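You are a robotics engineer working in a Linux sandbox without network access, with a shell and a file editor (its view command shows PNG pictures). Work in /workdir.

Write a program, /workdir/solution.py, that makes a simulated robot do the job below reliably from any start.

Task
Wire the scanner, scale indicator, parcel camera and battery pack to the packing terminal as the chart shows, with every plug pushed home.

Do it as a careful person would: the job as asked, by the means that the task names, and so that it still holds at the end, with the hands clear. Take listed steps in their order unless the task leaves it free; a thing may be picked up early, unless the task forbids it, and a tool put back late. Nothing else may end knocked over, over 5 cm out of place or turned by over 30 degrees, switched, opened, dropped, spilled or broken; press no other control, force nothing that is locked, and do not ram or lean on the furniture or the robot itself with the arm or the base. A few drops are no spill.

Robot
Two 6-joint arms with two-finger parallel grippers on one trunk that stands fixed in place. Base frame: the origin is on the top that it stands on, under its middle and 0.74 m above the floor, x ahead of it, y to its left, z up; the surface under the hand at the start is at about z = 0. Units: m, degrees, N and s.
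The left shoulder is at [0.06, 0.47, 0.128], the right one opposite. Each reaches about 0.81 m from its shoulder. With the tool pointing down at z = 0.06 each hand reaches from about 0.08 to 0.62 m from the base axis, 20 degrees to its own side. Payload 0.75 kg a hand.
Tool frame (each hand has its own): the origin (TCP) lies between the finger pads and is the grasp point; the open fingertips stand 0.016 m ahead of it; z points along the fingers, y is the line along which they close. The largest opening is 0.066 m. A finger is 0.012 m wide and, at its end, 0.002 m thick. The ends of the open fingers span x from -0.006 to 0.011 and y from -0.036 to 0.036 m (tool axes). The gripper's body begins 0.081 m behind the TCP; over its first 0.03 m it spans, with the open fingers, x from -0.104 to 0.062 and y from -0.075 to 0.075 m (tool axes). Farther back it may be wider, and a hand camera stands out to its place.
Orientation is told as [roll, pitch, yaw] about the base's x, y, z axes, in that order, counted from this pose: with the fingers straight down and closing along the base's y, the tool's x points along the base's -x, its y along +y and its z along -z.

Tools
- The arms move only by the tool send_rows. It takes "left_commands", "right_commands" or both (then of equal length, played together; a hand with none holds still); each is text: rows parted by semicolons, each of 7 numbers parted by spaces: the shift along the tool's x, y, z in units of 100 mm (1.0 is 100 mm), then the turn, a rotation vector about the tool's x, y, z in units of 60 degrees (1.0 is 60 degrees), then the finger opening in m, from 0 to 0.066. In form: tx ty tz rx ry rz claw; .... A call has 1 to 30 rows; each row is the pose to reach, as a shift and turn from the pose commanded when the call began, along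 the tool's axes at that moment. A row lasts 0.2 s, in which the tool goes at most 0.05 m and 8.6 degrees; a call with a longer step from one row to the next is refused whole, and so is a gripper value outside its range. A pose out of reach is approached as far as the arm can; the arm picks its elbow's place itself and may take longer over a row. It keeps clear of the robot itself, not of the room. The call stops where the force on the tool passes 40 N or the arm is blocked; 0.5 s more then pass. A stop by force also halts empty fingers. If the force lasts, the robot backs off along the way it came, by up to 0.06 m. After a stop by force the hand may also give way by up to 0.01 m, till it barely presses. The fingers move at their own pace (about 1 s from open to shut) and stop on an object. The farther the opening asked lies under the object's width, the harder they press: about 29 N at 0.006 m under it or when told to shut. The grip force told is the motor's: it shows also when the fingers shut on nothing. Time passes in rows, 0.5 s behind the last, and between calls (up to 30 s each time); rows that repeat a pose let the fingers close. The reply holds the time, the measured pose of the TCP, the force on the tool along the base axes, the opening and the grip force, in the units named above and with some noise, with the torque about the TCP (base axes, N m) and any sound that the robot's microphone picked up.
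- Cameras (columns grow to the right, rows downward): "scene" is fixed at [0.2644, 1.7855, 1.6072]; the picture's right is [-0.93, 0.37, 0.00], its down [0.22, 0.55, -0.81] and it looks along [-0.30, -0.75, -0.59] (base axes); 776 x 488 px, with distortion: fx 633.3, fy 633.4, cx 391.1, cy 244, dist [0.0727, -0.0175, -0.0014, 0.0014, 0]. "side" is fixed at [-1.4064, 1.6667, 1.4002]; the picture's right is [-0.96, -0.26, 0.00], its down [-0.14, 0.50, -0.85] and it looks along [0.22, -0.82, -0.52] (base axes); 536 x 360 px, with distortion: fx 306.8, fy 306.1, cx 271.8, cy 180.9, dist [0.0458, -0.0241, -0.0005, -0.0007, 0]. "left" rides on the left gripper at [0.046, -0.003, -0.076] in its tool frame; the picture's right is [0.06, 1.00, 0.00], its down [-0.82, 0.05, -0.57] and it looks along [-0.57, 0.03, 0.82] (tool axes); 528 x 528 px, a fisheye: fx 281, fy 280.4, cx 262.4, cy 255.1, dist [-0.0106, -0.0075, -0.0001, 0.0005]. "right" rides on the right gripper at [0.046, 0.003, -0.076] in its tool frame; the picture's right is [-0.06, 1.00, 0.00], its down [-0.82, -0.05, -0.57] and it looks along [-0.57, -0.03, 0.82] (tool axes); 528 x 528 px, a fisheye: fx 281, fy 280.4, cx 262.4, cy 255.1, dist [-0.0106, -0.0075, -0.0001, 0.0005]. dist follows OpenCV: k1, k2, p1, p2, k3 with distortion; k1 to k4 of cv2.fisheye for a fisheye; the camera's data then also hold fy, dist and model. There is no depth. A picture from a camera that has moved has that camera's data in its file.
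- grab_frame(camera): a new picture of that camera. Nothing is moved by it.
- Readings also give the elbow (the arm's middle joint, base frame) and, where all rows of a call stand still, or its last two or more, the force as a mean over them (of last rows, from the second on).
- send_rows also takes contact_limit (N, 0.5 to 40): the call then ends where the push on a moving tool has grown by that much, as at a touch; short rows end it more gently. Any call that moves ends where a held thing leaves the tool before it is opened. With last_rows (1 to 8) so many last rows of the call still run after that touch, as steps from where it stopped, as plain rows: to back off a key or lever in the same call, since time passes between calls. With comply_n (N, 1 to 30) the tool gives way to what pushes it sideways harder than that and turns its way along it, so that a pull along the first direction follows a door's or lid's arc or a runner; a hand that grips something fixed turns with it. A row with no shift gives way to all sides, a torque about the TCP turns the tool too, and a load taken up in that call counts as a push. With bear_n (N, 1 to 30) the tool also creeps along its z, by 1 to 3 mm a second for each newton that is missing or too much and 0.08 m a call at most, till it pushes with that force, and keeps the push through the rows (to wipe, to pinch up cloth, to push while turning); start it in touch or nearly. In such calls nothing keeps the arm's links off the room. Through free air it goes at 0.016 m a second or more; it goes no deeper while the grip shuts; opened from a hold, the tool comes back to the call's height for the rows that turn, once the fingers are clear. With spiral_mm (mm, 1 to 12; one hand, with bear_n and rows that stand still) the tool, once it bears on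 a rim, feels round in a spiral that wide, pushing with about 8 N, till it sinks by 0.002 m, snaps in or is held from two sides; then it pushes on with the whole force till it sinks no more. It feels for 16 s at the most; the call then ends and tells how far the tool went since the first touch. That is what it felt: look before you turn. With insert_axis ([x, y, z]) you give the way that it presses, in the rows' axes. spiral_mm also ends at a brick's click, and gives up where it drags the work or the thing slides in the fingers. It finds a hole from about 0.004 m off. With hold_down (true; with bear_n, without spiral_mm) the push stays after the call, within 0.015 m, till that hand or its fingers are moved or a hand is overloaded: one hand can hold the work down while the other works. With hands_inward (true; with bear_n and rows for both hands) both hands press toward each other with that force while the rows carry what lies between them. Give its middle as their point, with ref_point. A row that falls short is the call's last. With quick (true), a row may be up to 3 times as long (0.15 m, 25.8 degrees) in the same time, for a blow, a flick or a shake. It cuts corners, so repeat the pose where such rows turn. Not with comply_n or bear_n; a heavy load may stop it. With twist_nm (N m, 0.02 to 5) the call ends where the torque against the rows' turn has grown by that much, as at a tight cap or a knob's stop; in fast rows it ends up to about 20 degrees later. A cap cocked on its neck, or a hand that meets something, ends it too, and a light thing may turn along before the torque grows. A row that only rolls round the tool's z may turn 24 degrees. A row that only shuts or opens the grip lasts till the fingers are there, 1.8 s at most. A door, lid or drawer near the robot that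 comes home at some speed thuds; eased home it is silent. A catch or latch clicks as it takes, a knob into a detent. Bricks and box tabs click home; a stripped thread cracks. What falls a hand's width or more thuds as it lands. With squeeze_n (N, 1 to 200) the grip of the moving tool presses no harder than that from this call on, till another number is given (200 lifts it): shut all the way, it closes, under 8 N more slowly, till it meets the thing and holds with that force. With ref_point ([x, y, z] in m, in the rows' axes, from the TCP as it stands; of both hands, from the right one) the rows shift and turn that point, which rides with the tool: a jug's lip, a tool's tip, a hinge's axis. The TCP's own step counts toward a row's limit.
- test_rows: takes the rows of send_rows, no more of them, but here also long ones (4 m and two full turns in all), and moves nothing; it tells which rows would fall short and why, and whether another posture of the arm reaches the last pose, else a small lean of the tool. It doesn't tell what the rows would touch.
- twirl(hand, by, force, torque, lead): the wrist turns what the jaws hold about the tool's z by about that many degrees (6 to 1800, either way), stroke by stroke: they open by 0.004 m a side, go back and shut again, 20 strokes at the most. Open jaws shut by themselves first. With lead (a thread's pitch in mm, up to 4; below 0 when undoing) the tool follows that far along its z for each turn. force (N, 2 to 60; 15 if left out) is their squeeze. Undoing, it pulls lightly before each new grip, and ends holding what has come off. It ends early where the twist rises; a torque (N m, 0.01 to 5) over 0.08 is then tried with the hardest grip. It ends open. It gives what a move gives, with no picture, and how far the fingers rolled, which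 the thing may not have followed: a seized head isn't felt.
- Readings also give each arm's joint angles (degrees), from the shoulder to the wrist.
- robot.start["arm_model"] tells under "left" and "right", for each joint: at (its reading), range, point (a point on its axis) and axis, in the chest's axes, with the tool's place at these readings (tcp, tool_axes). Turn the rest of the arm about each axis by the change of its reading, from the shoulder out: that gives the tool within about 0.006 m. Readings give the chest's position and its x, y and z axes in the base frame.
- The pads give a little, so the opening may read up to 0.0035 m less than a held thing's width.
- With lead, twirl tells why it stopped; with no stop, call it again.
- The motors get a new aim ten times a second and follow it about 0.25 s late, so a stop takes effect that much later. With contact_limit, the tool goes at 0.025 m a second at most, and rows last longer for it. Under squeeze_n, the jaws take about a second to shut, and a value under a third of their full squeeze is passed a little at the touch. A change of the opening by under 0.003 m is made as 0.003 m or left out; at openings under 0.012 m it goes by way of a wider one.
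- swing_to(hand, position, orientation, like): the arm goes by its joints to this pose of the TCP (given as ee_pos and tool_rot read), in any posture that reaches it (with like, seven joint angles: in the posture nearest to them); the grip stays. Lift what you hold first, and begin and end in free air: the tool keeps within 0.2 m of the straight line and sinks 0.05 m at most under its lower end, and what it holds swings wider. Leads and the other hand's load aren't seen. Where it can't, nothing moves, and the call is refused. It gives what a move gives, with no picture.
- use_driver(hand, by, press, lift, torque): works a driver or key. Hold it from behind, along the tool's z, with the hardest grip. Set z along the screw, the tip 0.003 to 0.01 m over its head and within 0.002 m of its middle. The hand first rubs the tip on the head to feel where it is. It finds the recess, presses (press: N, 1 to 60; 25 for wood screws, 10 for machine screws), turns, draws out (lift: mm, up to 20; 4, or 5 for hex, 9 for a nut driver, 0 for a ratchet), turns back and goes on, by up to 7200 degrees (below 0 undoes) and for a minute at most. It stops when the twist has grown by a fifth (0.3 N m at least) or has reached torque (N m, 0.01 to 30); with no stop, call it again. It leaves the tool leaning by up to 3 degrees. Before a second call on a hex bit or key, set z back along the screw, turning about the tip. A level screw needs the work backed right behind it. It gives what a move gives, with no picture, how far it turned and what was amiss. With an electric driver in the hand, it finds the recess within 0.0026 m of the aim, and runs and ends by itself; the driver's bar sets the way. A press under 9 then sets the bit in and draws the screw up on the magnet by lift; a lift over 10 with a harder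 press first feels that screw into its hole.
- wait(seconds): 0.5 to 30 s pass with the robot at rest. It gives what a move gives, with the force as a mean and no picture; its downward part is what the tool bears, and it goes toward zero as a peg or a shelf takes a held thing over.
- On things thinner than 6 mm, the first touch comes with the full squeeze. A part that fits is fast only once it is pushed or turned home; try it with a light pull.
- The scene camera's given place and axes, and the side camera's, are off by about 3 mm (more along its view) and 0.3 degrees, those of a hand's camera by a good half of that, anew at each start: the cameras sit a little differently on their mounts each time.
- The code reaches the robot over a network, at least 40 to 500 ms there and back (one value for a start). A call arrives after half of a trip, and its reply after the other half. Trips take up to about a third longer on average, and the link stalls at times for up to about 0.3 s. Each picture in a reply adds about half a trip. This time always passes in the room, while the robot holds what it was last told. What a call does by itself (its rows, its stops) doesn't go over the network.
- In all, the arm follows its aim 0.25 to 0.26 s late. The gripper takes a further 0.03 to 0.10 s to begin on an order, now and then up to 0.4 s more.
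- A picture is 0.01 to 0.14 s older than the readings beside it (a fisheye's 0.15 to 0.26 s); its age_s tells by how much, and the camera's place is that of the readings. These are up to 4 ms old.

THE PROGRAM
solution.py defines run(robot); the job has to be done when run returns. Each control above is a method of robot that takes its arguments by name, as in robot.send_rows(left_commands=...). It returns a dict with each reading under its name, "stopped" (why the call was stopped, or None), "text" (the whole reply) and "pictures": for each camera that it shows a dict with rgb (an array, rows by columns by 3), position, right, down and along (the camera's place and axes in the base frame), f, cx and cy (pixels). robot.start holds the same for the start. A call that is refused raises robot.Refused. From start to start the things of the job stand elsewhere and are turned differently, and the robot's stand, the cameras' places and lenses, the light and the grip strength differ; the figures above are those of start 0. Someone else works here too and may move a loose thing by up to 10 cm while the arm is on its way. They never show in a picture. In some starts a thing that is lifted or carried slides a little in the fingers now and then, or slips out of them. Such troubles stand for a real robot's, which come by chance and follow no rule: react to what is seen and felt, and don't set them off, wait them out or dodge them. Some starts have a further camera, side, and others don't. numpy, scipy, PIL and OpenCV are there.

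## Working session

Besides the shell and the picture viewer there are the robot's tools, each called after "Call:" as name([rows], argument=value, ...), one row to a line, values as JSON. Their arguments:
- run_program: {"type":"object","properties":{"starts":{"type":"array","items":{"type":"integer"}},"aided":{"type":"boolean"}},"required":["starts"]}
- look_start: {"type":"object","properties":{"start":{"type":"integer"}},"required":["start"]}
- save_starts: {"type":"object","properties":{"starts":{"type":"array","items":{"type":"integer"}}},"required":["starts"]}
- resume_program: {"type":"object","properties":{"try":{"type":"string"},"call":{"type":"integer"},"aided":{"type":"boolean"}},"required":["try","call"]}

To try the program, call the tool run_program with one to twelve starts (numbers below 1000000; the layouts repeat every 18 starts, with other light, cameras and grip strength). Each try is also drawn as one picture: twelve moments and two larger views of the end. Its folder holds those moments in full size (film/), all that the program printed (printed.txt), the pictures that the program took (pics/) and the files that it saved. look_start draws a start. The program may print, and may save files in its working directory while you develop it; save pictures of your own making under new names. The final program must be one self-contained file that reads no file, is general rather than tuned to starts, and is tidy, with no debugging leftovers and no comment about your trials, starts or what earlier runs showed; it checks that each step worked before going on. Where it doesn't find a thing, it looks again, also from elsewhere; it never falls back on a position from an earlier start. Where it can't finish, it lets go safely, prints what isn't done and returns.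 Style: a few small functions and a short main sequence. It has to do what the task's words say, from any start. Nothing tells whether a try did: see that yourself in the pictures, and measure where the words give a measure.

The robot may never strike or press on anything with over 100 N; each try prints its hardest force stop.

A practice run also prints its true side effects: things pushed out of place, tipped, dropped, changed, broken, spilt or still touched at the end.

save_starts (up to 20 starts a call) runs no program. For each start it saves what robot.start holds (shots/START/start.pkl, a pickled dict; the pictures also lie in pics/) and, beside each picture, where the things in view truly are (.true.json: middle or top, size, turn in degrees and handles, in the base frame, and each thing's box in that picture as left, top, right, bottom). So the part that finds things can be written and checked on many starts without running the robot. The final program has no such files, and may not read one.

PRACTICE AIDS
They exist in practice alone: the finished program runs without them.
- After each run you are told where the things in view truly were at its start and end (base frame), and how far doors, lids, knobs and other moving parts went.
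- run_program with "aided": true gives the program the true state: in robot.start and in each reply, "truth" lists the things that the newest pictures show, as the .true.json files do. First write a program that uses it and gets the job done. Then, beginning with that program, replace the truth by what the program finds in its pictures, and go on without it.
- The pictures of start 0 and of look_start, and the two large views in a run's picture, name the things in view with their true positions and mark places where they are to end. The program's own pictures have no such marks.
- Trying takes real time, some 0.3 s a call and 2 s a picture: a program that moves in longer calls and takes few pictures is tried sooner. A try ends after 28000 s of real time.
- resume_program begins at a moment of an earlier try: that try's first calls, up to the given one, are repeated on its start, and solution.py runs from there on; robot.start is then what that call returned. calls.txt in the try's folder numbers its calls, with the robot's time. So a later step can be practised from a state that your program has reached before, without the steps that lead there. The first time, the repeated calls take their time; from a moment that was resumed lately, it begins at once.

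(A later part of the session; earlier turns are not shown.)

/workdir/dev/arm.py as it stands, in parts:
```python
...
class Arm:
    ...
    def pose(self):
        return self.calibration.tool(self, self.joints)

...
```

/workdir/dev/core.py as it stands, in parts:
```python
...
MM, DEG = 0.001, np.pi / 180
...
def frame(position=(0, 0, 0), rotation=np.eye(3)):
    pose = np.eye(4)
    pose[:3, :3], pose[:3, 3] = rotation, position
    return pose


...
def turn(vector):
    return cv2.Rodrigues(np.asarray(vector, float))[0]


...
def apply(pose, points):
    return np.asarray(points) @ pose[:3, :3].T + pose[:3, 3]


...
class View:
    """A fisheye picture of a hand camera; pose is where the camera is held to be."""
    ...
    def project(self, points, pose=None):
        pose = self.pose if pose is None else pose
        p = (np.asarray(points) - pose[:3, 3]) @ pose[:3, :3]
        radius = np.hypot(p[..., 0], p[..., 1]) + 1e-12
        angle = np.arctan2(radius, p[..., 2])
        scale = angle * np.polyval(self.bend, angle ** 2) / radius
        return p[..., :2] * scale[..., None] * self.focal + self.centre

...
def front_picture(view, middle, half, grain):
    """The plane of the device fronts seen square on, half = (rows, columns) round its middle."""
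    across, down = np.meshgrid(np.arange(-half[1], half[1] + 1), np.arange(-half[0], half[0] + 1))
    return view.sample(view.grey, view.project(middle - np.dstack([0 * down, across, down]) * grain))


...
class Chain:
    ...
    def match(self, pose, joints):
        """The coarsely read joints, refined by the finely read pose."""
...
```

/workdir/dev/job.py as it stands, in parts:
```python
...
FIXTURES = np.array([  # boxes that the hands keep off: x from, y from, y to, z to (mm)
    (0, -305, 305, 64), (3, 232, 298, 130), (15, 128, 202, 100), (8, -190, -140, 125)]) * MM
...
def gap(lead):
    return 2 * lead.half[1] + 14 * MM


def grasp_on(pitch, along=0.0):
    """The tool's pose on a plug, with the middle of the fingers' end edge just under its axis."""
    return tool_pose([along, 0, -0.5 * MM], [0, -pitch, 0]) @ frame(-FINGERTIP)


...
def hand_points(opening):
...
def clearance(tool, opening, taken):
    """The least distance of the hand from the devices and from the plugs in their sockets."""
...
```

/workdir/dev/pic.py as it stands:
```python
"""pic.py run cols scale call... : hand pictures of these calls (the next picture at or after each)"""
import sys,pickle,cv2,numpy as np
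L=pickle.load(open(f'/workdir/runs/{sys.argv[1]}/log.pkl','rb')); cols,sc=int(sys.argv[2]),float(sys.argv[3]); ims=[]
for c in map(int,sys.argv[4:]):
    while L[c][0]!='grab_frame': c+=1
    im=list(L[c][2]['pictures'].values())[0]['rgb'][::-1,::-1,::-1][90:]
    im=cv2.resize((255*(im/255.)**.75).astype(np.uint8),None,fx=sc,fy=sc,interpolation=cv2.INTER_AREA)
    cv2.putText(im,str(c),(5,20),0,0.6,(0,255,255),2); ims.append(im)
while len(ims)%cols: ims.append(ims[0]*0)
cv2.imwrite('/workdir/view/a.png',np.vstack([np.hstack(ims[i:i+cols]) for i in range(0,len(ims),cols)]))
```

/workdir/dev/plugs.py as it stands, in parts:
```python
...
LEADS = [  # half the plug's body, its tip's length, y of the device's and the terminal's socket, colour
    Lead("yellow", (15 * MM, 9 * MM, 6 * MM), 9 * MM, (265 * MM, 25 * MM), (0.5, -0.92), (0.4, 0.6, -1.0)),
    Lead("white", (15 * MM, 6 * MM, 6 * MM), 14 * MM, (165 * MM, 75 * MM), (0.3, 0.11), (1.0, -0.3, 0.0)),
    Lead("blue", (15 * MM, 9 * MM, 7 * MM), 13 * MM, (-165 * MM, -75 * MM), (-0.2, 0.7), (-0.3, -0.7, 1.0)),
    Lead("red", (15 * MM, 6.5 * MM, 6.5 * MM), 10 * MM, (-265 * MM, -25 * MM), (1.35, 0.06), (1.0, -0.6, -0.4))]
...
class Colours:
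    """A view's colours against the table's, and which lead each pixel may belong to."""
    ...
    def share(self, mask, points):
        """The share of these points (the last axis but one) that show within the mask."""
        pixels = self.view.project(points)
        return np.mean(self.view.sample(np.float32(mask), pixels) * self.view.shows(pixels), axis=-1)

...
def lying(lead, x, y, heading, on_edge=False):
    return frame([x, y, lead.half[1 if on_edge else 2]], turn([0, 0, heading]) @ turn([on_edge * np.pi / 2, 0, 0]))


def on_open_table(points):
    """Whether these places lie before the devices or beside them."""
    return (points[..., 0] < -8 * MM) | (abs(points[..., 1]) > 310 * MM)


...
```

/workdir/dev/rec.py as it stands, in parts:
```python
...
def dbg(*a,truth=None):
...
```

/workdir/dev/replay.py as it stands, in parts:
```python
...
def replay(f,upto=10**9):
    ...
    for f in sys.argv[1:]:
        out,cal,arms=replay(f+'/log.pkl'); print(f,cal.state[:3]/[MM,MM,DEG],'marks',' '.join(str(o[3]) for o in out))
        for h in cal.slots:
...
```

View /workdir/view/a.png

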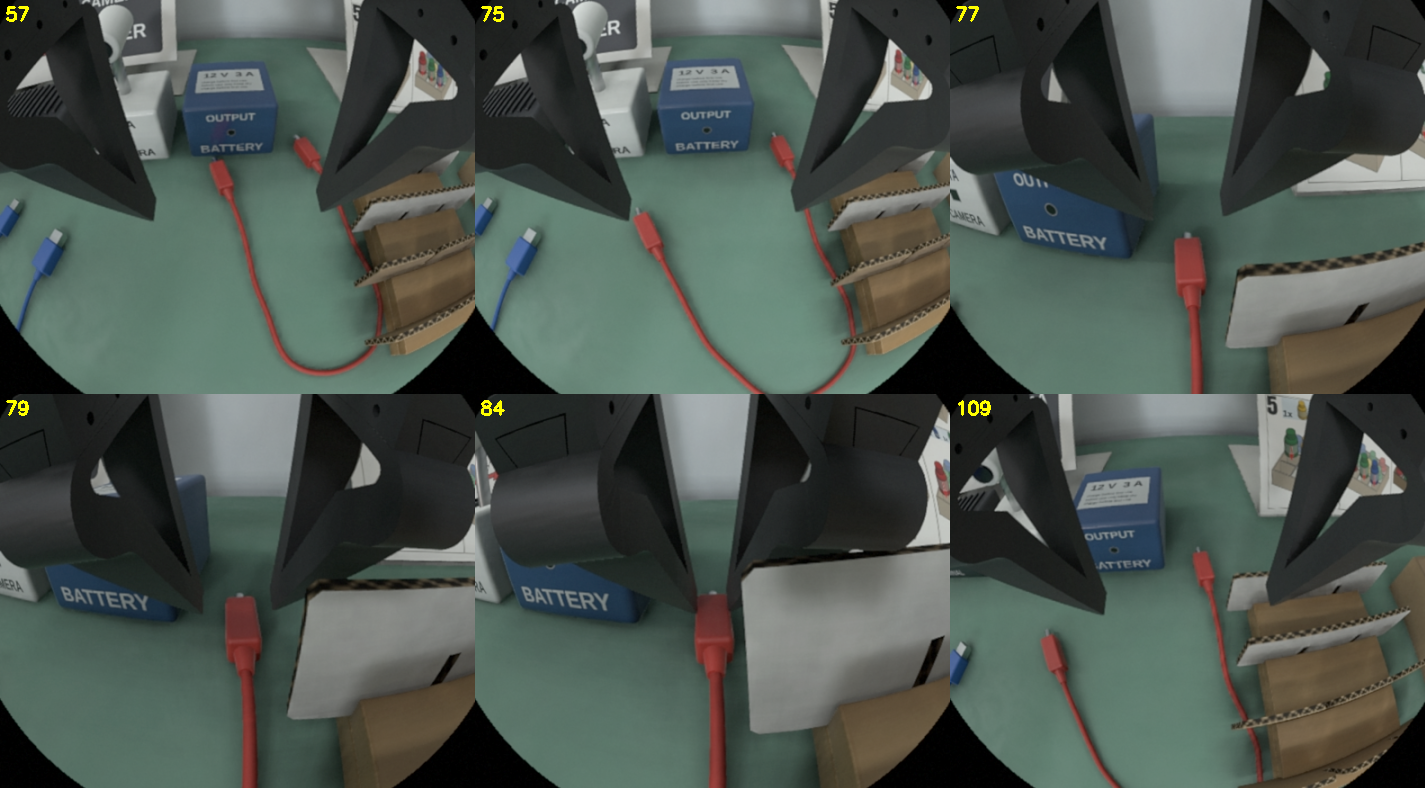

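```bash
cd /workdir; ls shots; ls shots/7 shots/7/pics; python - <<'E'
import json,glob
for f in glob.glob('shots/7/pics/*scene*.true.json'):
    d=json.load(open(f)); 
    for t in (d if isinstance(d,list) else d.get('things',d)): print({k:v for k,v in t.items() if k not in('box',)})
E
```

```text
0
1
10
11
12
13
14
15
16
17
2
3
4
5
6
7
8
9
shots/7:
pics
start.pkl

shots/7/pics:
000_left.json
000_left.png
000_left.true.json
000_right.json
000_right.png
000_right.true.json
000_scene.json
000_scene.png
000_scene.true.json
000_side.json
000_side.png
000_side.true.json
{'name': 'yellow lead', 'centre': [0.316, 0.368, 0.003], 'corners': [[0.246, 0.366, 0.002], [0.384, 0.297, 0.006], [0.414, 0.377, 0.006], [0.267, 0.411, 0.002]], 'top_z': 0.006}
{'name': 'yellow plug', 'centre': [0.436, 0.369, 0.006], 'size': [0.018, 0.012, 0.049], 'yaw': -110.0, 'tilt': 90, 'foot_top_z': [0.0, 0.012]}
{'name': 'yellow plug', 'centre': [0.406, 0.289, 0.006], 'size': [0.018, 0.012, 0.049], 'yaw': -110.0, 'tilt': 90, 'foot_top_z': [0.0, 0.012]}
{'name': 'white lead', 'centre': [0.249, 0.156, 0.003], 'corners': [[0.187, 0.186, 0.002], [0.195, 0.121, 0.002], [0.337, 0.113, 0.006], [0.338, 0.199, 0.006]], 'top_z': 0.006}
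{'name': 'white plug', 'centre': [0.363, 0.199, 0.006], 'size': [0.012, 0.012, 0.054], 'yaw': -90.0, 'tilt': 90, 'foot_top_z': [0.0, 0.012]}
{'name': 'white plug', 'centre': [0.362, 0.113, 0.006], 'size': [0.012, 0.012, 0.054], 'yaw': -90.0, 'tilt': 90, 'foot_top_z': [0.0, 0.012]}
{'name': 'blue lead', 'centre': [0.274, 0.051, 0.003], 'corners': [[0.206, 0.045, 0.002], [0.341, -0.021, 0.007], [0.372, 0.059, 0.007], [0.223, 0.097, 0.002]], 'top_z': 0.007}
{'name': 'blue plug', 'centre': [0.395, 0.05, 0.007], 'size': [0.018, 0.014, 0.053], 'yaw': -111.0, 'tilt': 90, 'foot_top_z': [0.0, 0.014]}
{'name': 'blue plug', 'centre': [0.364, -0.03, 0.007], 'size': [0.018, 0.014, 0.053], 'yaw': -111.0, 'tilt': 90, 'foot_top_z': [0.0, 0.014]}
{'name': 'red lead', 'centre': [0.347, -0.251, 0.003], 'corners': [[0.282, -0.233, 0.002], [0.29, -0.289, 0.002], [0.447, -0.274, 0.007], [0.421, -0.191, 0.007]], 'top_z': 0.007}
{'name': 'red plug', 'centre': [0.443, -0.185, 0.007], 'size': [0.013, 0.013, 0.05], 'yaw': -73.0, 'tilt': 90, 'foot_top_z': [0.0, 0.013]}
{'name': 'red plug', 'centre': [0.468, -0.267, 0.007], 'size': [0.013, 0.013, 0.05], 'yaw': -73.0, 'tilt': 90, 'foot_top_z': [0.0, 0.013]}
{'name': 'wiring chart', 'centre': [0.668, 0.071, 0.165], 'size': [0.42, 0.145, 0.33], 'yaw': -93.0, 'tilt': 0, 'foot_top_z': [0.0, 0.33]}
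{'name': 'long divider strip', 'centre': [0.292, -0.35, 0.033], 'size': [0.153, 0.004, 0.042], 'yaw': -90.0, 'tilt': 0, 'foot_top_z': [0.012, 0.054]}
{'name': 'long divider strip', 'centre': [0.336, -0.35, 0.033], 'size': [0.153, 0.004, 0.042], 'yaw': -90.0, 'tilt': 0, 'foot_top_z': [0.012, 0.054]}
{'name': 'short divider strip', 'centre': [0.38, -0.35, 0.033], 'size': [0.135, 0.004, 0.042], 'yaw': -90.0, 'tilt': 0, 'foot_top_z': [0.012, 0.054]}
```

```bash
cd /workdir; python - <<'E'
import json,glob,cv2,numpy as np
ims=[]
for s in range(18):
    things={}
    for f in glob.glob(f'shots/{s}/pics/*.true.json'):
        d=json.load(open(f))
        for t in (d if isinstance(d,list) else d.get('things',d)): things[(t['name'],tuple(t['centre']))]=t
    plugs=[t for t in things.values() if t['name'].endswith('plug')]
    print(s,[(t['name'],t['centre'][:2],t.get('size'),t.get('yaw')) for t in things.values() if not t['name'].endswith(('plug','lead','chart'))])
    im=cv2.imread(f'shots/{s}/pics/000_scene.png'); ims.append(im)
E
python - <<'E'
import cv2,numpy as np
ims=[cv2.imread(f'/workdir/shots/{s}/pics/000_scene.png') for s in range(18)]
print([i.shape for i in ims])
E
```

```text
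0 [('short divider strip', [0.33, -0.35], [0.135, 0.004, 0.042], -90.0), ('short divider strip', [0.374, -0.35], [0.135, 0.004, 0.042], -90.0), ('long divider strip', [0.286, -0.35], [0.153, 0.004, 0.042], -90.0)]
1 [('long divider strip', [0.336, -0.35], [0.153, 0.004, 0.042], -90.0), ('short divider strip', [0.38, -0.35], [0.135, 0.004, 0.042], -90.0), ('long divider strip', [0.292, -0.35], [0.153, 0.004, 0.042], -90.0), ('short divider strip', [0.424, -0.35], [0.135, 0.004, 0.042], -90.0)]
2 [('long divider strip', [0.336, -0.35], [0.153, 0.004, 0.042], -90.0), ('short divider strip', [0.38, -0.35], [0.135, 0.004, 0.042], -90.0), ('long divider strip', [0.292, -0.35], [0.153, 0.004, 0.042], -90.0), ('short divider strip', [0.424, -0.35], [0.135, 0.004, 0.042], -90.0)]
3 [('long divider strip', [0.336, -0.35], [0.153, 0.004, 0.042], -90.0), ('short divider strip', [0.38, -0.35], [0.135, 0.004, 0.042], -90.0), ('long divider strip', [0.292, -0.35], [0.153, 0.004, 0.042], -90.0)]
4 [('long divider strip', [0.336, -0.35], [0.153, 0.004, 0.042], -90.0), ('short divider strip', [0.38, -0.35], [0.135, 0.004, 0.042], -90.0), ('long divider strip', [0.292, -0.35], [0.153, 0.004, 0.042], -90.0), ('short divider strip', [0.424, -0.35], [0.135, 0.004, 0.042], -90.0)]
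5 [('long divider strip', [0.292, -0.25], [0.153, 0.004, 0.042], -90.0), ('long divider strip', [0.336, -0.25], [0.153, 0.004, 0.042], -90.0), ('short divider strip', [0.38, -0.25], [0.135, 0.004, 0.042], -90.0), ('strip stand', [0.358, -0.25], [0.1, 0.17, 0.022], -90.0)]
6 [('long divider strip', [0.292, -0.3], [0.153, 0.004, 0.042], -90.0), ('long divider strip', [0.336, -0.3], [0.153, 0.004, 0.042], -90.0), ('short divider strip', [0.38, -0.3], [0.135, 0.004, 0.042], -90.0), ('strip stand', [0.358, -0.3], [0.1, 0.17, 0.022], -90.0)]
7 [('long divider strip', [0.292, -0.35], [0.153, 0.004, 0.042], -90.0), ('long divider strip', [0.336, -0.35], [0.153, 0.004, 0.042], -90.0), ('short divider strip', [0.38, -0.35], [0.135, 0.004, 0.042], -90.0)]
8 [('long divider strip', [0.336, -0.35], [0.153, 0.004, 0.042], -90.0), ('short divider strip', [0.38, -0.35], [0.135, 0.004, 0.042], -90.0), ('long divider strip', [0.292, -0.35], [0.153, 0.004, 0.042], -90.0), ('short divider strip', [0.424, -0.35], [0.135, 0.004, 0.042], -90.0)]
9 [('ink carton', [0.358, -0.45], [0.163, 0.145, 0.05], -90.0), ('green ink bottle', [0.431, -0.59], [0.04, 0.04, 0.079], -110.0), ('blue ink bottle', [0.357, -0.59], [0.04, 0.04, 0.079], -110.0), ('green ink bottle', [0.283, -0.59], [0.04, 0.04, 0.079], -90.0)]
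10 [('ink carton', [0.358, -0.45], [0.163, 0.145, 0.05], -90.0), ('green ink bottle', [0.431, -0.59], [0.04, 0.04, 0.079], -110.0), ('blue ink bottle', [0.357, -0.59], [0.04, 0.04, 0.079], -110.0), ('green ink bottle', [0.283, -0.59], [0.04, 0.04, 0.079], -90.0)]
11 [('long divider strip', [0.336, -0.35], [0.153, 0.004, 0.042], -90.0), ('short divider strip', [0.38, -0.35], [0.135, 0.004, 0.042], -90.0), ('long divider strip', [0.292, -0.35], [0.153, 0.004, 0.042], -90.0), ('short divider strip', [0.424, -0.35], [0.135, 0.004, 0.042], -90.0)]
12 [('long divider strip', [0.292, -0.35], [0.153, 0.004, 0.042], -90.0), ('long divider strip', [0.336, -0.35], [0.153, 0.004, 0.042], -90.0), ('short divider strip', [0.38, -0.35], [0.135, 0.004, 0.042], -90.0), ('strip stand', [0.358, -0.35], [0.1, 0.17, 0.022], -90.0)]
13 [('long divider strip', [0.336, -0.35], [0.153, 0.004, 0.042], -90.0), ('short divider strip', [0.38, -0.35], [0.135, 0.004, 0.042], -90.0), ('long divider strip', [0.292, -0.35], [0.153, 0.004, 0.042], -90.0), ('short divider strip', [0.424, -0.35], [0.135, 0.004, 0.042], -90.0)]
14 [('long divider strip', [0.292, -0.35], [0.153, 0.004, 0.042], -90.0), ('long divider strip', [0.336, -0.35], [0.153, 0.004, 0.042], -90.0), ('short divider strip', [0.38, -0.35], [0.135, 0.004, 0.042], -90.0)]
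15 [('long divider strip', [0.292, -0.35], [0.153, 0.004, 0.042], -90.0), ('long divider strip', [0.336, -0.35], [0.153, 0.004, 0.042], -90.0), ('short divider strip', [0.38, -0.35], [0.135, 0.004, 0.042], -90.0), ('strip stand', [0.358, -0.35], [0.1, 0.17, 0.022], -90.0)]
16 [('long divider strip', [0.292, -0.35], [0.153, 0.004, 0.042], -90.0), ('long divider strip', [0.336, -0.35], [0.153, 0.004, 0.042], -90.0), ('short divider strip', [0.38, -0.35], [0.135, 0.004, 0.042], -90.0)]
17 [('ink carton', [0.308, -0.45], [0.163, 0.145, 0.05], -90.0), ('green ink bottle', [0.381, -0.59], [0.04, 0.04, 0.079], -110.0), ('ink carton leaflet', [0.587, -0.45], [0.42, 0.193, 0.265], -90.0), ('blue ink bottle', [0.307, -0.59], [0.04, 0.04, 0.079], -110.0)]
[(488, 776, 3), (488, 776, 3), (488, 776, 3), (488, 776, 3), (488, 776, 3), (488, 776, 3), (488, 776, 3), (488, 776, 3), (488, 776, 3), (488, 776, 3), (488, 776, 3), (488, 776, 3), (488, 776, 3), (488, 776, 3), (488, 776, 3), (488, 776, 3), (488, 776, 3), (488, 776, 3)]
```

```bash
cd /workdir; python dev/pic.py 021_start43 3 0.9 111 114 123 129 133 329; cat runs/021_start43/calls.txt | sed -n 109,130p
```

```text
109 139.7 s grab_frame
110 142.9 s send_rows
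111 142.9 s grab_frame
112 144.2 s send_rows
113 145.4 s send_rows
114 146.6 s send_rows
115 146.6 s grab_frame
116 147.9 s send_rows
117 148.9 s send_rows
118 149.8 s send_rows
119 151.8 s send_rows
120 153.0 s send_rows
121 154.2 s send_rows
122 155.5 s send_rows
123 156.7 s send_rows
124 156.8 s grab_frame
125 159.8 s send_rows
126 160.9 s send_rows
127 162.5 s send_rows
128 165.0 s send_rows
129 165.0 s grab_frame
130 167.4 s send_rows
```

View /workdir/view/a.png

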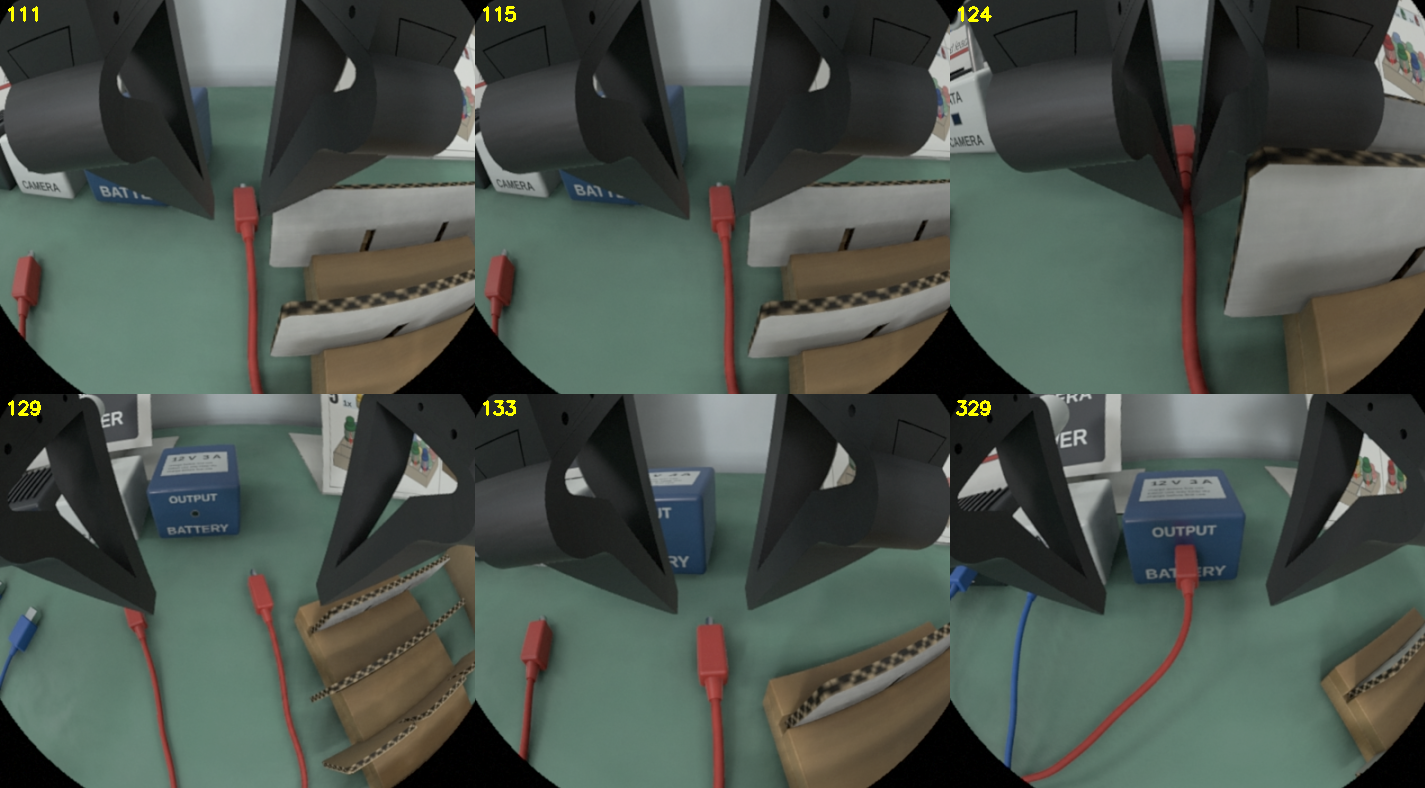

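```bash
cd /workdir; cat > dev/tstand.py <<'E'
import sys; sys.path.insert(0,'/workdir/dev')
from job import *
import json,glob
def dense(opening):
    pts=[]
    tab=np.array([(16,-2,8,2),(0,-9,11,8),(-20,-17,15,16),(-40,-25,20,23),(-55,-31,29,25)],float)
    for z in np.arange(16,-56,-2):
        x0,x1,t=[np.interp(-z,-tab[:,0],tab[:,i]) for i in (1,2,3)]
        pts+=[(x,s*(opening/2/MM+th),z) for s in(-1,1) for x in np.linspace(x0,x1,15) for th in (0,t/2,t)]
    return np.vstack([np.array(pts)*MM,hand_points(opening)])
for s in range(18):
    things={}
    for f in glob.glob(f'shots/{s}/pics/*.true.json'):
        d=json.load(open(f))
        for t in (d if isinstance(d,list) else d.get('things',d)): things[(t['name'],tuple(t['centre']))]=t
    T=list(things.values())
    boxes=[]
    st=[t for t in T if 'divider' in t['name']]
    if st:
        x0=min(t['centre'][0] for t in st); y=st[0]['centre'][1]
        for i,l in enumerate((.153,.153,.135,.135)): boxes.append(((x0+.044*i-.002,y-l/2,.012),(x0+.044*i+.002,y+l/2,.054)))
        boxes.append(((x0+.066-.085,y-.05,0),(x0+.066+.085,y+.05,.022)))
    for t in T:
        if t['name']=='ink carton': c=t['centre']; boxes.append(((c[0]-.073,c[1]-.082,0),(c[0]+.073,c[1]+.082,.05)))
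    low,high=np.array(boxes).transpose(1,0,2)[:,:,None]
    p=min([t for t in T if t['name']=='red plug'],key=lambda t:t['centre'][1])
    plug=lying(LEADS[3],*p['centre'][:2],(p['yaw']+90)*DEG)
    out=[]
    for pitch,roll in ((5,0),(22,0),(30,0),(38,0),(22,-15),(30,-15)):
        pts=apply(plug@frame(rotation=turn([roll*DEG,0,0]))@grasp_on(pitch),dense(gap(LEADS[3])))
        d=np.maximum(low-pts,pts-high); dist=np.where(d.max(2)>0,np.linalg.norm(np.maximum(d,0),axis=2),d[...,1:].max(2))
        out.append(round(dist.min()*1e3))
    print(s,p['centre'][:2],p['yaw']+90,'strips' if st else 'carton',round(float(high[...,1].max()),3),out)
E
python dev/tstand.py; ls runs | grep -E "start(7|25)$"
```

```text
0 [0.327, -0.2] 35.0 strips -0.273 [30, 21, 16, 6, 32, 23]
1 [0.356, -0.218] 6.0 strips -0.273 [18, 16, 14, 6, 30, 27]
2 [0.383, -0.104] 6.0 strips -0.273 [98, 89, 87, 86, 115, 110]
3 [0.35, -0.189] 14.0 strips -0.273 [37, 31, 19, 7, 47, 36]
4 [0.402, -0.147] -17.0 strips -0.273 [68, 73, 75, 75, 98, 96]
5 [0.41, -0.146] 7.0 strips -0.173 [4, -3, -3, -4, 10, 8]
6 [0.443, -0.098] 34.0 strips -0.223 [72, 48, 37, 29, 70, 59]
7 [0.468, -0.267] 17.0 strips -0.273 [23, 5, -5, -13, 5, 0]
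8 [0.442, -0.192] 21.0 strips -0.273 [40, 25, 21, 16, 47, 41]
9 [0.319, -0.077] -33.0 carton -0.368 [213, 229, 237, 244, 256, 263]
10 [0.399, -0.005] -27.0 carton -0.368 [282, 296, 302, 308, 323, 329]
11 [0.428, -0.193] 25.0 strips -0.273 [38, 27, 21, 9, 48, 36]
12 [0.356, -0.208] -19.0 strips -0.273 [32, 29, 30, 34, 49, 48]
13 [0.409, -0.167] 32.0 strips -0.273 [49, 37, 25, 13, 57, 46]
14 [0.289, -0.101] -1.0 strips -0.273 [104, 106, 107, 108, 137, 137]
15 [0.394, -0.095] -1.0 strips -0.273 [110, 104, 103, 103, 130, 125]
16 [0.441, -0.149] 21.0 strips -0.273 [63, 48, 43, 39, 75, 67]
17 [0.37, -0.037] -14.0 carton -0.368 [252, 260, 263, 265, 289, 292]
013_start7
015_start7
016_start7
```

```bash
cd /workdir; grep -h -E "^[0-9]+ red" runs/01[356]_start7/dbg.txt runs/0*_start5/dbg.txt; cat > dev/cacheviews.py <<'E'
import sys; sys.path.insert(0,'/workdir/dev')
from replay import *
import os
for d in sys.argv[1:]:
    if os.path.exists(d+'/poses.pkl') or not os.path.exists(d+'/log.pkl'): continue
    out,cal,arms=replay(d+'/log.pkl')
    pickle.dump({i:(h,v.pose) for i,h,v,m,_ in out},open(d+'/poses.pkl','wb'))
E
export OMP_NUM_THREADS=1 OPENBLAS_NUM_THREADS=1; (time python dev/cacheviews.py runs/021_start{43,36,37,39,42,44} runs/016_start7 runs/020_start{5,9,15}) > /tmp/a.txt 2>&1 & (python dev/cacheviews.py runs/021_start{46,47,48,50,53} runs/020_start{16,13,2}) >/tmp/b.txt 2>&1; wait; cat /tmp/a.txt /tmp/b.txt
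```

```text
480 red (-28.3 -254.3 6.5 | 0 0 16) -0.265 False [(0.1, right, 22), (0.3, right, 30)] 
161 red (-29.3 -254.6 6.5 | 0 0 16) -0.025 False [(0.59, right, 38), (0.62, right, 30)] 
184 red (-4.0 -336.5 6.5 | 0 0 17) -0.265 False [(0.02, right, 22), (0.45, right, 30)] 
187 red (-29.0 -281.5 6.5 | 0 0 -45) -0.265 False [(0.26, right, 30), (0.4, right, 38)] 
149 red (-73.8 -230.8 6.5 | 0 0 7) -0.025 False [(0.91, left, 38), (0.93, left, 30)] 
177 red (-62.8 -316.0 6.5 | 0 0 7) -0.265 False [(0.1, right, 22), (0.3, right, 30)] 
210 red (-66.0 -288.3 6.5 | 0 0 -55) -0.265 False [(0.1, right, 22), (0.3, right, 30)] 
57 red (-73.6 -230.3 6.5 | 0 0 8) -0.025 True (left, 38) 
75 red (-62.8 -315.9 6.5 | 0 0 7) -0.265 False (right, 22) 
224 red (-74.8 -209.3 6.5 | 0 0 -1) -0.025 False (left, 22) 

real	0m49.345s
user	0m47.111s
sys	0m1.669s
```

```bash
cd /workdir; cat > dev/tcramp.py <<'E'
import sys; sys.path.insert(0,'/workdir/dev')
from job import *
import pickle,re
def flank(opening):
    return np.array([(x,side*(opening/2/MM+t),z) for side in(-1,1) for z,x0,x1,t in((-10,-13,13,12),(-25,-19,16,18),(-40,-25,20,23)) for x in np.linspace(x0,x1,7)])*MM
def foreign(c):
    soft=cv2.GaussianBlur(c.ratio,(0,0),0.8).max(2)
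    m=((c.bare==0)&(soft>0.62)).astype(np.uint8)
    return cv2.morphologyEx(m,cv2.MORPH_OPEN,np.ones((13,13)))
def cramped(c,tool,opening,m):
    p=apply(tool,flank(opening)); eye=c.view.pose[:3,3]
    behind=eye+(p-eye)*(eye[2]/(eye[2]-p[:,2]))[:,None]
    return np.mean(c.share(m,p[:,None])*on_open_table(behind))
ims=[]
for d in sys.argv[1:]:
    L=pickle.load(open(d+'/log.pkl','rb')); P=pickle.load(open(d+'/poses.pkl','rb')); print(d)
    for l in open(d+'/dbg.txt'):
        m=re.match(r'(\d+) (red|blue|white|yellow) \((\S+) (\S+) \S+ \| \S+ \S+ (\S+)\)',l)
        if not m: continue
        i=int(m[1]); lead=[x for x in LEADS if x.name==m[2]][0]; plug=lying(lead,float(m[3])*MM,float(m[4])*MM,float(m[5])*DEG)
        if i not in P: continue
        v=View(L[i][2]['pictures'][P[i][0]]); v.pose=P[i][1]; c=Colours(v); f=foreign(c)
        vals=[round(float(cramped(c,plug@grasp_on(p),gap(lead),f)),2) for p in (5,15,22,30,38)]
        if max(vals)>0.04 or (lead.name=='red' and plug[1,3]<-0.28): print('  ',l.strip()[:70],vals)
        if max(vals)>0.1:
            im=(255*(v.rgb/255)**.75).astype(np.uint8)[...,::-1].copy(); im[f>0]=im[f>0]//2+np.uint8([100,0,100])
            for q in v.project(apply(plug@grasp_on(22),flank(gap(lead)))): cv2.circle(im,tuple(map(int,q)),1,(0,255,255),-1)
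            im=im[::-1,::-1][90:].copy(); cv2.putText(im,d[-9:]+f' {i}',(5,20),0,.6,(0,255,255),2); ims.append(cv2.resize(im,None,fx=.75,fy=.75,interpolation=cv2.INTER_AREA))
ims=ims[:12]
while len(ims)%4: ims.append(ims[0]*0)
cv2.imwrite('/workdir/view/a.png',np.vstack([np.hstack(ims[i:i+4]) for i in range(0,len(ims),4)]))
E
python dev/tcramp.py runs/021_start43 runs/020_start5 $(ls -d runs/021_start{36,37,39,42,44,46,47,48,50,53} runs/020_start{9,15,16,13,2})
```

```text
runs/021_start43
   75 red (-4.7 -335.7 6.5 | 0 0 8) -0.265 False (right, 30) [0.17, 0.09, 0.03, -0.0, 0.0]
   107 red (-4.0 -338.0 6.5 | 0 0 6) -0.265 False (right, 30) [0.1, -0.0, -0.0, 0.0, 0.0]
   131 red (-69.4 -315.7 6.5 | 0 0 9) -0.265 False (right, 22) [0.0, 0.0, 0.02, 0.07, 0.1]
   158 blue (-110.3 -99.3 7.0 | 0 0 -22) -0.165 False (right, 22) [0.05, 0.05, 0.05, 0.05, 0.05]
   300 yellow (-66.1 217.2 6.0 | 0 0 1) 0.025 False (left, 22) [-0.0, 0.07, 0.14, 0.19, 0.19]
runs/020_start5
   75 red (-62.8 -315.9 6.5 | 0 0 7) -0.265 False (right, 22) [0.0, 0.0, 0.02, 0.05, 0.07]
   139 white (-126.9 5.0 6.0 | 0 0 7) 0.165 False (left, 22) [0.1, 0.06, 0.02, 0.0, 0.0]
   167 white (-109.6 -77.7 6.0 | 0 0 -54) 0.075 False (left, 22) [0.09, 0.13, 0.12, 0.15, 0.13]
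   224 red (-74.8 -209.3 6.5 | 0 0 -1) -0.025 False (left, 22) [0.14, 0.19, 0.21, 0.24, 0.23]
   254 yellow (-72.4 207.5 6.0 | 0 0 -4) 0.025 False (left, 22) [0.19, 0.24, 0.26, 0.26, 0.24]
runs/020_start13
   105 blue (-73.2 -85.6 7.0 | 0 0 -9) -0.165 False (right, 22) [0.02, 0.07, 0.07, 0.07, 0.07]
   136 yellow (-69.5 200.3 6.0 | 0 0 3) 0.025 True (left, 22) [0.03, 0.07, 0.07, 0.07, 0.07]
   181 white (-96.0 56.7 6.0 | 0 0 -17) 0.075 False (left, 22) [0.07, 0.05, 0.02, 0.0, 0.0]
   237 red (-81.3 -213.7 6.5 | 0 0 3) -0.025 False (right, 38) [0.19, 0.23, 0.26, 0.26, 0.24]
   268 yellow (-79.1 221.2 6.0 | 0 0 -3) 0.025 False (left, 22) [0.19, 0.24, 0.26, 0.26, 0.23]
runs/020_start15
   88 blue (-65.2 -38.4 7.0 | 0 0 -0) -0.165 False (right, 22) [0.12, 0.19, 0.26, 0.3, 0.29]
   118 white (-57.1 87.7 6.0 | 0 0 -4) 0.165 False (left, 22) [0.09, 0.17, 0.22, 0.22, 0.21]
   174 white (-61.0 -8.6 6.0 | 0 0 -28) 0.075 True (left, 22) [0.0, 0.0, 0.0, 0.0, 0.05]
   244 white (-66.8 140.5 6.0 | 0 0 -7) 0.075 False (left, 22) [0.0, 0.02, 0.05, 0.07, 0.1]
   271 yellow (-79.2 212.4 6.0 | 0 0 -5) 0.025 False (left, 22) [0.19, 0.24, 0.28, 0.26, 0.24]
   297 red (-70.4 -196.4 6.5 | 0 0 -6) -0.025 False (right, 38) [0.1, 0.19, 0.26, 0.3, 0.29]
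runs/020_start16
   85 red (-61.6 -138.4 6.5 | 0 0 20) -0.025 True (right, 38) [0.06, 0.07, 0.07, 0.08, 0.02]
   243 yellow (-80.0 213.1 6.0 | 0 0 -5) 0.025 False (left, 22) [0.19, 0.24, 0.29, 0.26, 0.24]
   269 red (-79.6 -211.6 6.5 | 0 0 3) -0.025 False (right, 38) [0.16, 0.2, 0.24, 0.26, 0.21]
runs/020_start2
   57 red (-89.2 -174.2 6.5 | 0 0 7) -0.265 False (right, 22) [0.13, 0.14, 0.14, 0.14, 0.14]
   86 red (-95.5 -93.3 6.5 | 0 0 27) -0.025 True (left, 22) [0.26, 0.31, 0.34, 0.31, 0.29]
   246 yellow (-96.8 203.0 6.0 | 0 0 -9) 0.025 False (left, 22) [0.24, 0.28, 0.28, 0.24, 0.19]
runs/020_start9
   109 blue (-77.5 -25.5 7.0 | 0 0 3) -0.165 False (left, 30) [0.0, 0.0, 0.0, 0.02, 0.05]
   156 white (-118.7 97.0 6.0 | 0 0 2) 0.165 False (left, 22) [0.14, 0.12, 0.09, 0.02, 0.0]
   273 yellow (-79.6 211.9 6.0 | 0 0 -5) 0.025 False (left, 22) [0.19, 0.24, 0.28, 0.27, 0.24]
   298 red (-79.0 -213.3 6.5 | 0 0 4) -0.025 False (left, 22) [0.13, 0.19, 0.24, 0.25, 0.21]
runs/021_start36
   144 blue (-147.8 -104.6 7.0 | 0 0 -26) -0.165 False (right, 22) [0.1, 0.1, 0.07, 0.05, 0.0]
   226 yellow (-70.3 222.1 6.0 | 0 0 1) 0.025 False (left, 22) [0.14, 0.19, 0.24, 0.24, 0.25]
   251 red (-81.5 -216.7 6.5 | 0 0 1) -0.025 False (right, 30) [0.12, 0.19, 0.23, 0.24, 0.22]
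runs/021_start37
   53 red (-116.0 -288.4 6.5 | 0 0 6) -0.265 False (right, 22) [0.0, 0.0, 0.0, 0.0, 0.0]
   147 white (-135.0 83.6 6.0 | 0 0 34) 0.165 False (left, 22) [0.07, 0.05, 0.02, 0.0, 0.0]
   229 red (-80.4 -213.7 6.5 | 0 0 4) -0.025 False (right, 38) [0.16, 0.21, 0.24, 0.24, 0.22]
   260 yellow (-80.3 214.2 6.0 | 0 0 -6) 0.025 False (left, 22) [0.19, 0.24, 0.29, 0.24, 0.23]
runs/021_start39
   135 yellow (-71.9 188.1 6.0 | 0 0 19) 0.025 True (left, 22) [0.0, 0.0, 0.0, 0.02, 0.05]
   241 red (-80.7 -211.5 6.5 | 0 0 4) -0.025 False (right, 38) [0.2, 0.24, 0.24, 0.25, 0.22]
   273 yellow (-79.6 212.8 6.0 | 0 0 -4) 0.025 False (left, 22) [0.19, 0.24, 0.26, 0.26, 0.23]
runs/021_start42
   272 yellow (-79.4 214.5 6.0 | 0 0 -4) 0.025 False (left, 22) [0.19, 0.24, 0.27, 0.25, 0.24]
   298 red (-79.5 -210.9 6.5 | 0 0 3) -0.025 False None [0.18, 0.22, 0.24, 0.24, 0.21]
runs/021_start44
   82 red (-61.5 -181.4 6.5 | 0 0 11) -0.025 True (right, 38) [0.07, 0.07, 0.07, 0.07, 0.07]
   151 white (-121.7 86.7 6.0 | 0 0 0) 0.165 False (left, 22) [0.07, 0.07, 0.07, 0.07, 0.06]
   265 yellow (-80.9 212.0 6.0 | 0 0 -4) 0.025 False (left, 22) [0.19, 0.24, 0.29, 0.27, 0.24]
runs/021_start46
   59 red (-73.6 -174.8 6.5 | 0 0 -27) -0.265 False (right, 22) [0.2, 0.17, 0.18, 0.2, 0.21]
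   107 blue (-119.2 -101.4 7.0 | 0 0 -16) -0.165 False (left, 22) [0.07, 0.07, 0.06, 0.07, 0.03]
   219 red (-79.8 -214.5 6.5 | 0 0 -1) -0.025 False (left, 22) [0.14, 0.2, 0.23, 0.24, 0.21]
   245 yellow (-84.7 204.4 6.0 | 0 0 -11) 0.025 False (left, 22) [0.24, 0.27, 0.26, 0.21, 0.19]
runs/021_start47
   137 blue (-115.2 -130.7 7.0 | 0 0 -11) -0.165 False (right, 22) [0.08, 0.05, 0.05, 0.07, 0.05]
   233 yellow (-84.0 213.2 6.0 | 0 0 3) 0.025 False (left, 22) [0.14, 0.22, 0.24, 0.26, 0.24]
   261 red (-79.2 -211.1 6.5 | 0 0 3) -0.025 False (right, 38) [0.15, 0.19, 0.24, 0.26, 0.21]
runs/021_start48
   264 red (-79.4 -211.8 6.5 | 0 0 4) -0.025 False (right, 38) [0.16, 0.19, 0.24, 0.22, 0.22]
runs/021_start50
   28 yellow (-72.0 252.5 6.0 | 0 0 34) 0.265 False (left, 22) [0.05, 0.02, 0.02, 0.02, 0.02]
   160 white (-96.5 122.6 6.0 | 0 0 3) 0.165 False (left, 22) [0.02, 0.03, 0.03, 0.04, 0.05]
   218 red (-173.9 -79.8 6.5 | 0 0 70) -0.025 True (left, 15) [-0.0, 0.02, 0.05, 0.07, 0.03]
   269 red (-92.1 -196.1 6.5 | 0 0 -13) -0.025 False (right, 38) [0.07, 0.12, 0.21, 0.24, 0.23]
   302 yellow (-82.2 214.6 6.0 | 0 0 -1) 0.025 False (left, 22) [0.14, 0.26, 0.31, 0.34, 0.31]
runs/021_start53
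   264 red (-81.1 -197.9 6.5 | 0 0 -14) -0.025 False (left, 22) [0.05, 0.14, 0.21, 0.27, 0.25]
   291 yellow (-79.8 212.2 6.0 | 0 0 -4) 0.025 False (left, 22) [0.15, 0.19, 0.24, 0.26, 0.28]
```

View /workdir/view/a.png

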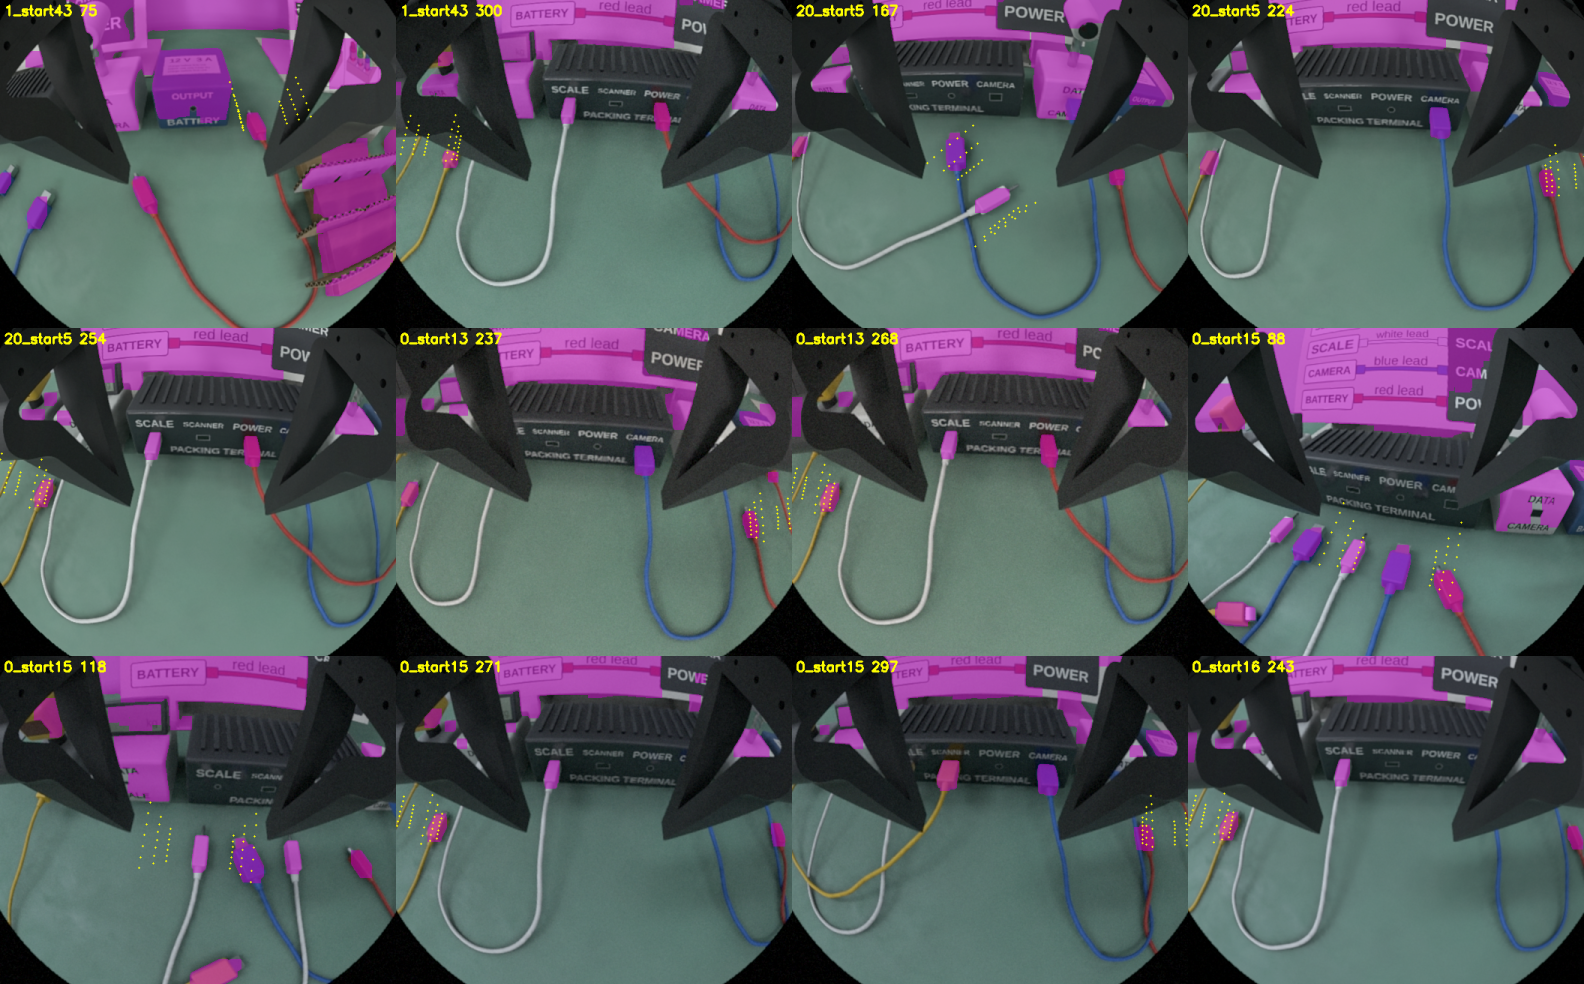

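```bash
cd /workdir; cat > /tmp/t.py <<'E'
import sys; sys.path.insert(0,'/workdir/dev')
from job import *
import job,pickle
L=pickle.load(open('runs/021_start43/log.pkl','rb')); P=pickle.load(open('runs/021_start43/poses.pkl','rb'))
v=View(L[329][2]['pictures']['right']); v.pose=P[329][1]
f=front_picture(v,np.array([0,-.265,.032]),(160,240),.25*MM); f=cv2.cvtColor((255*(np.clip(f,0,255)/255)**.6).astype(np.uint8),cv2.COLOR_GRAY2BGR)
for y in(-300,-305,-230): cv2.line(f,(int(240+(-265-y)*4),0),(int(240+(-265-y)*4),320),(0,0,255),1)
cv2.line(f,(0,160-128),(480,160-128),(0,255,0),1)
cv2.imwrite('view/a.png',cv2.resize(f,None,fx=1.5,fy=1.5))
for edge in(-305,-301):
    job.FIXTURES[0,1]=edge*MM
    for yaw in(8,17): print(edge,yaw,[round(clearance(lying(LEADS[3],-.0047,-.3357,yaw*DEG)@grasp_on(p),gap(LEADS[3]),[])*1e3,1) for p in(5,15,22,30,38)])
E
python /tmp/t.py
```

```text
-305 8 [np.float64(0.0), np.float64(0.1), np.float64(3.9), np.float64(9.6), np.float64(12.4)]
-305 17 [np.float64(0.0), np.float64(3.8), np.float64(8.5), np.float64(12.8), np.float64(15.3)]
-301 8 [np.float64(0.2), np.float64(3.3), np.float64(6.1), np.float64(11.0), np.float64(15.7)]
-301 17 [np.float64(0.2), np.float64(4.7), np.float64(9.9), np.float64(15.5), np.float64(18.2)]
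```

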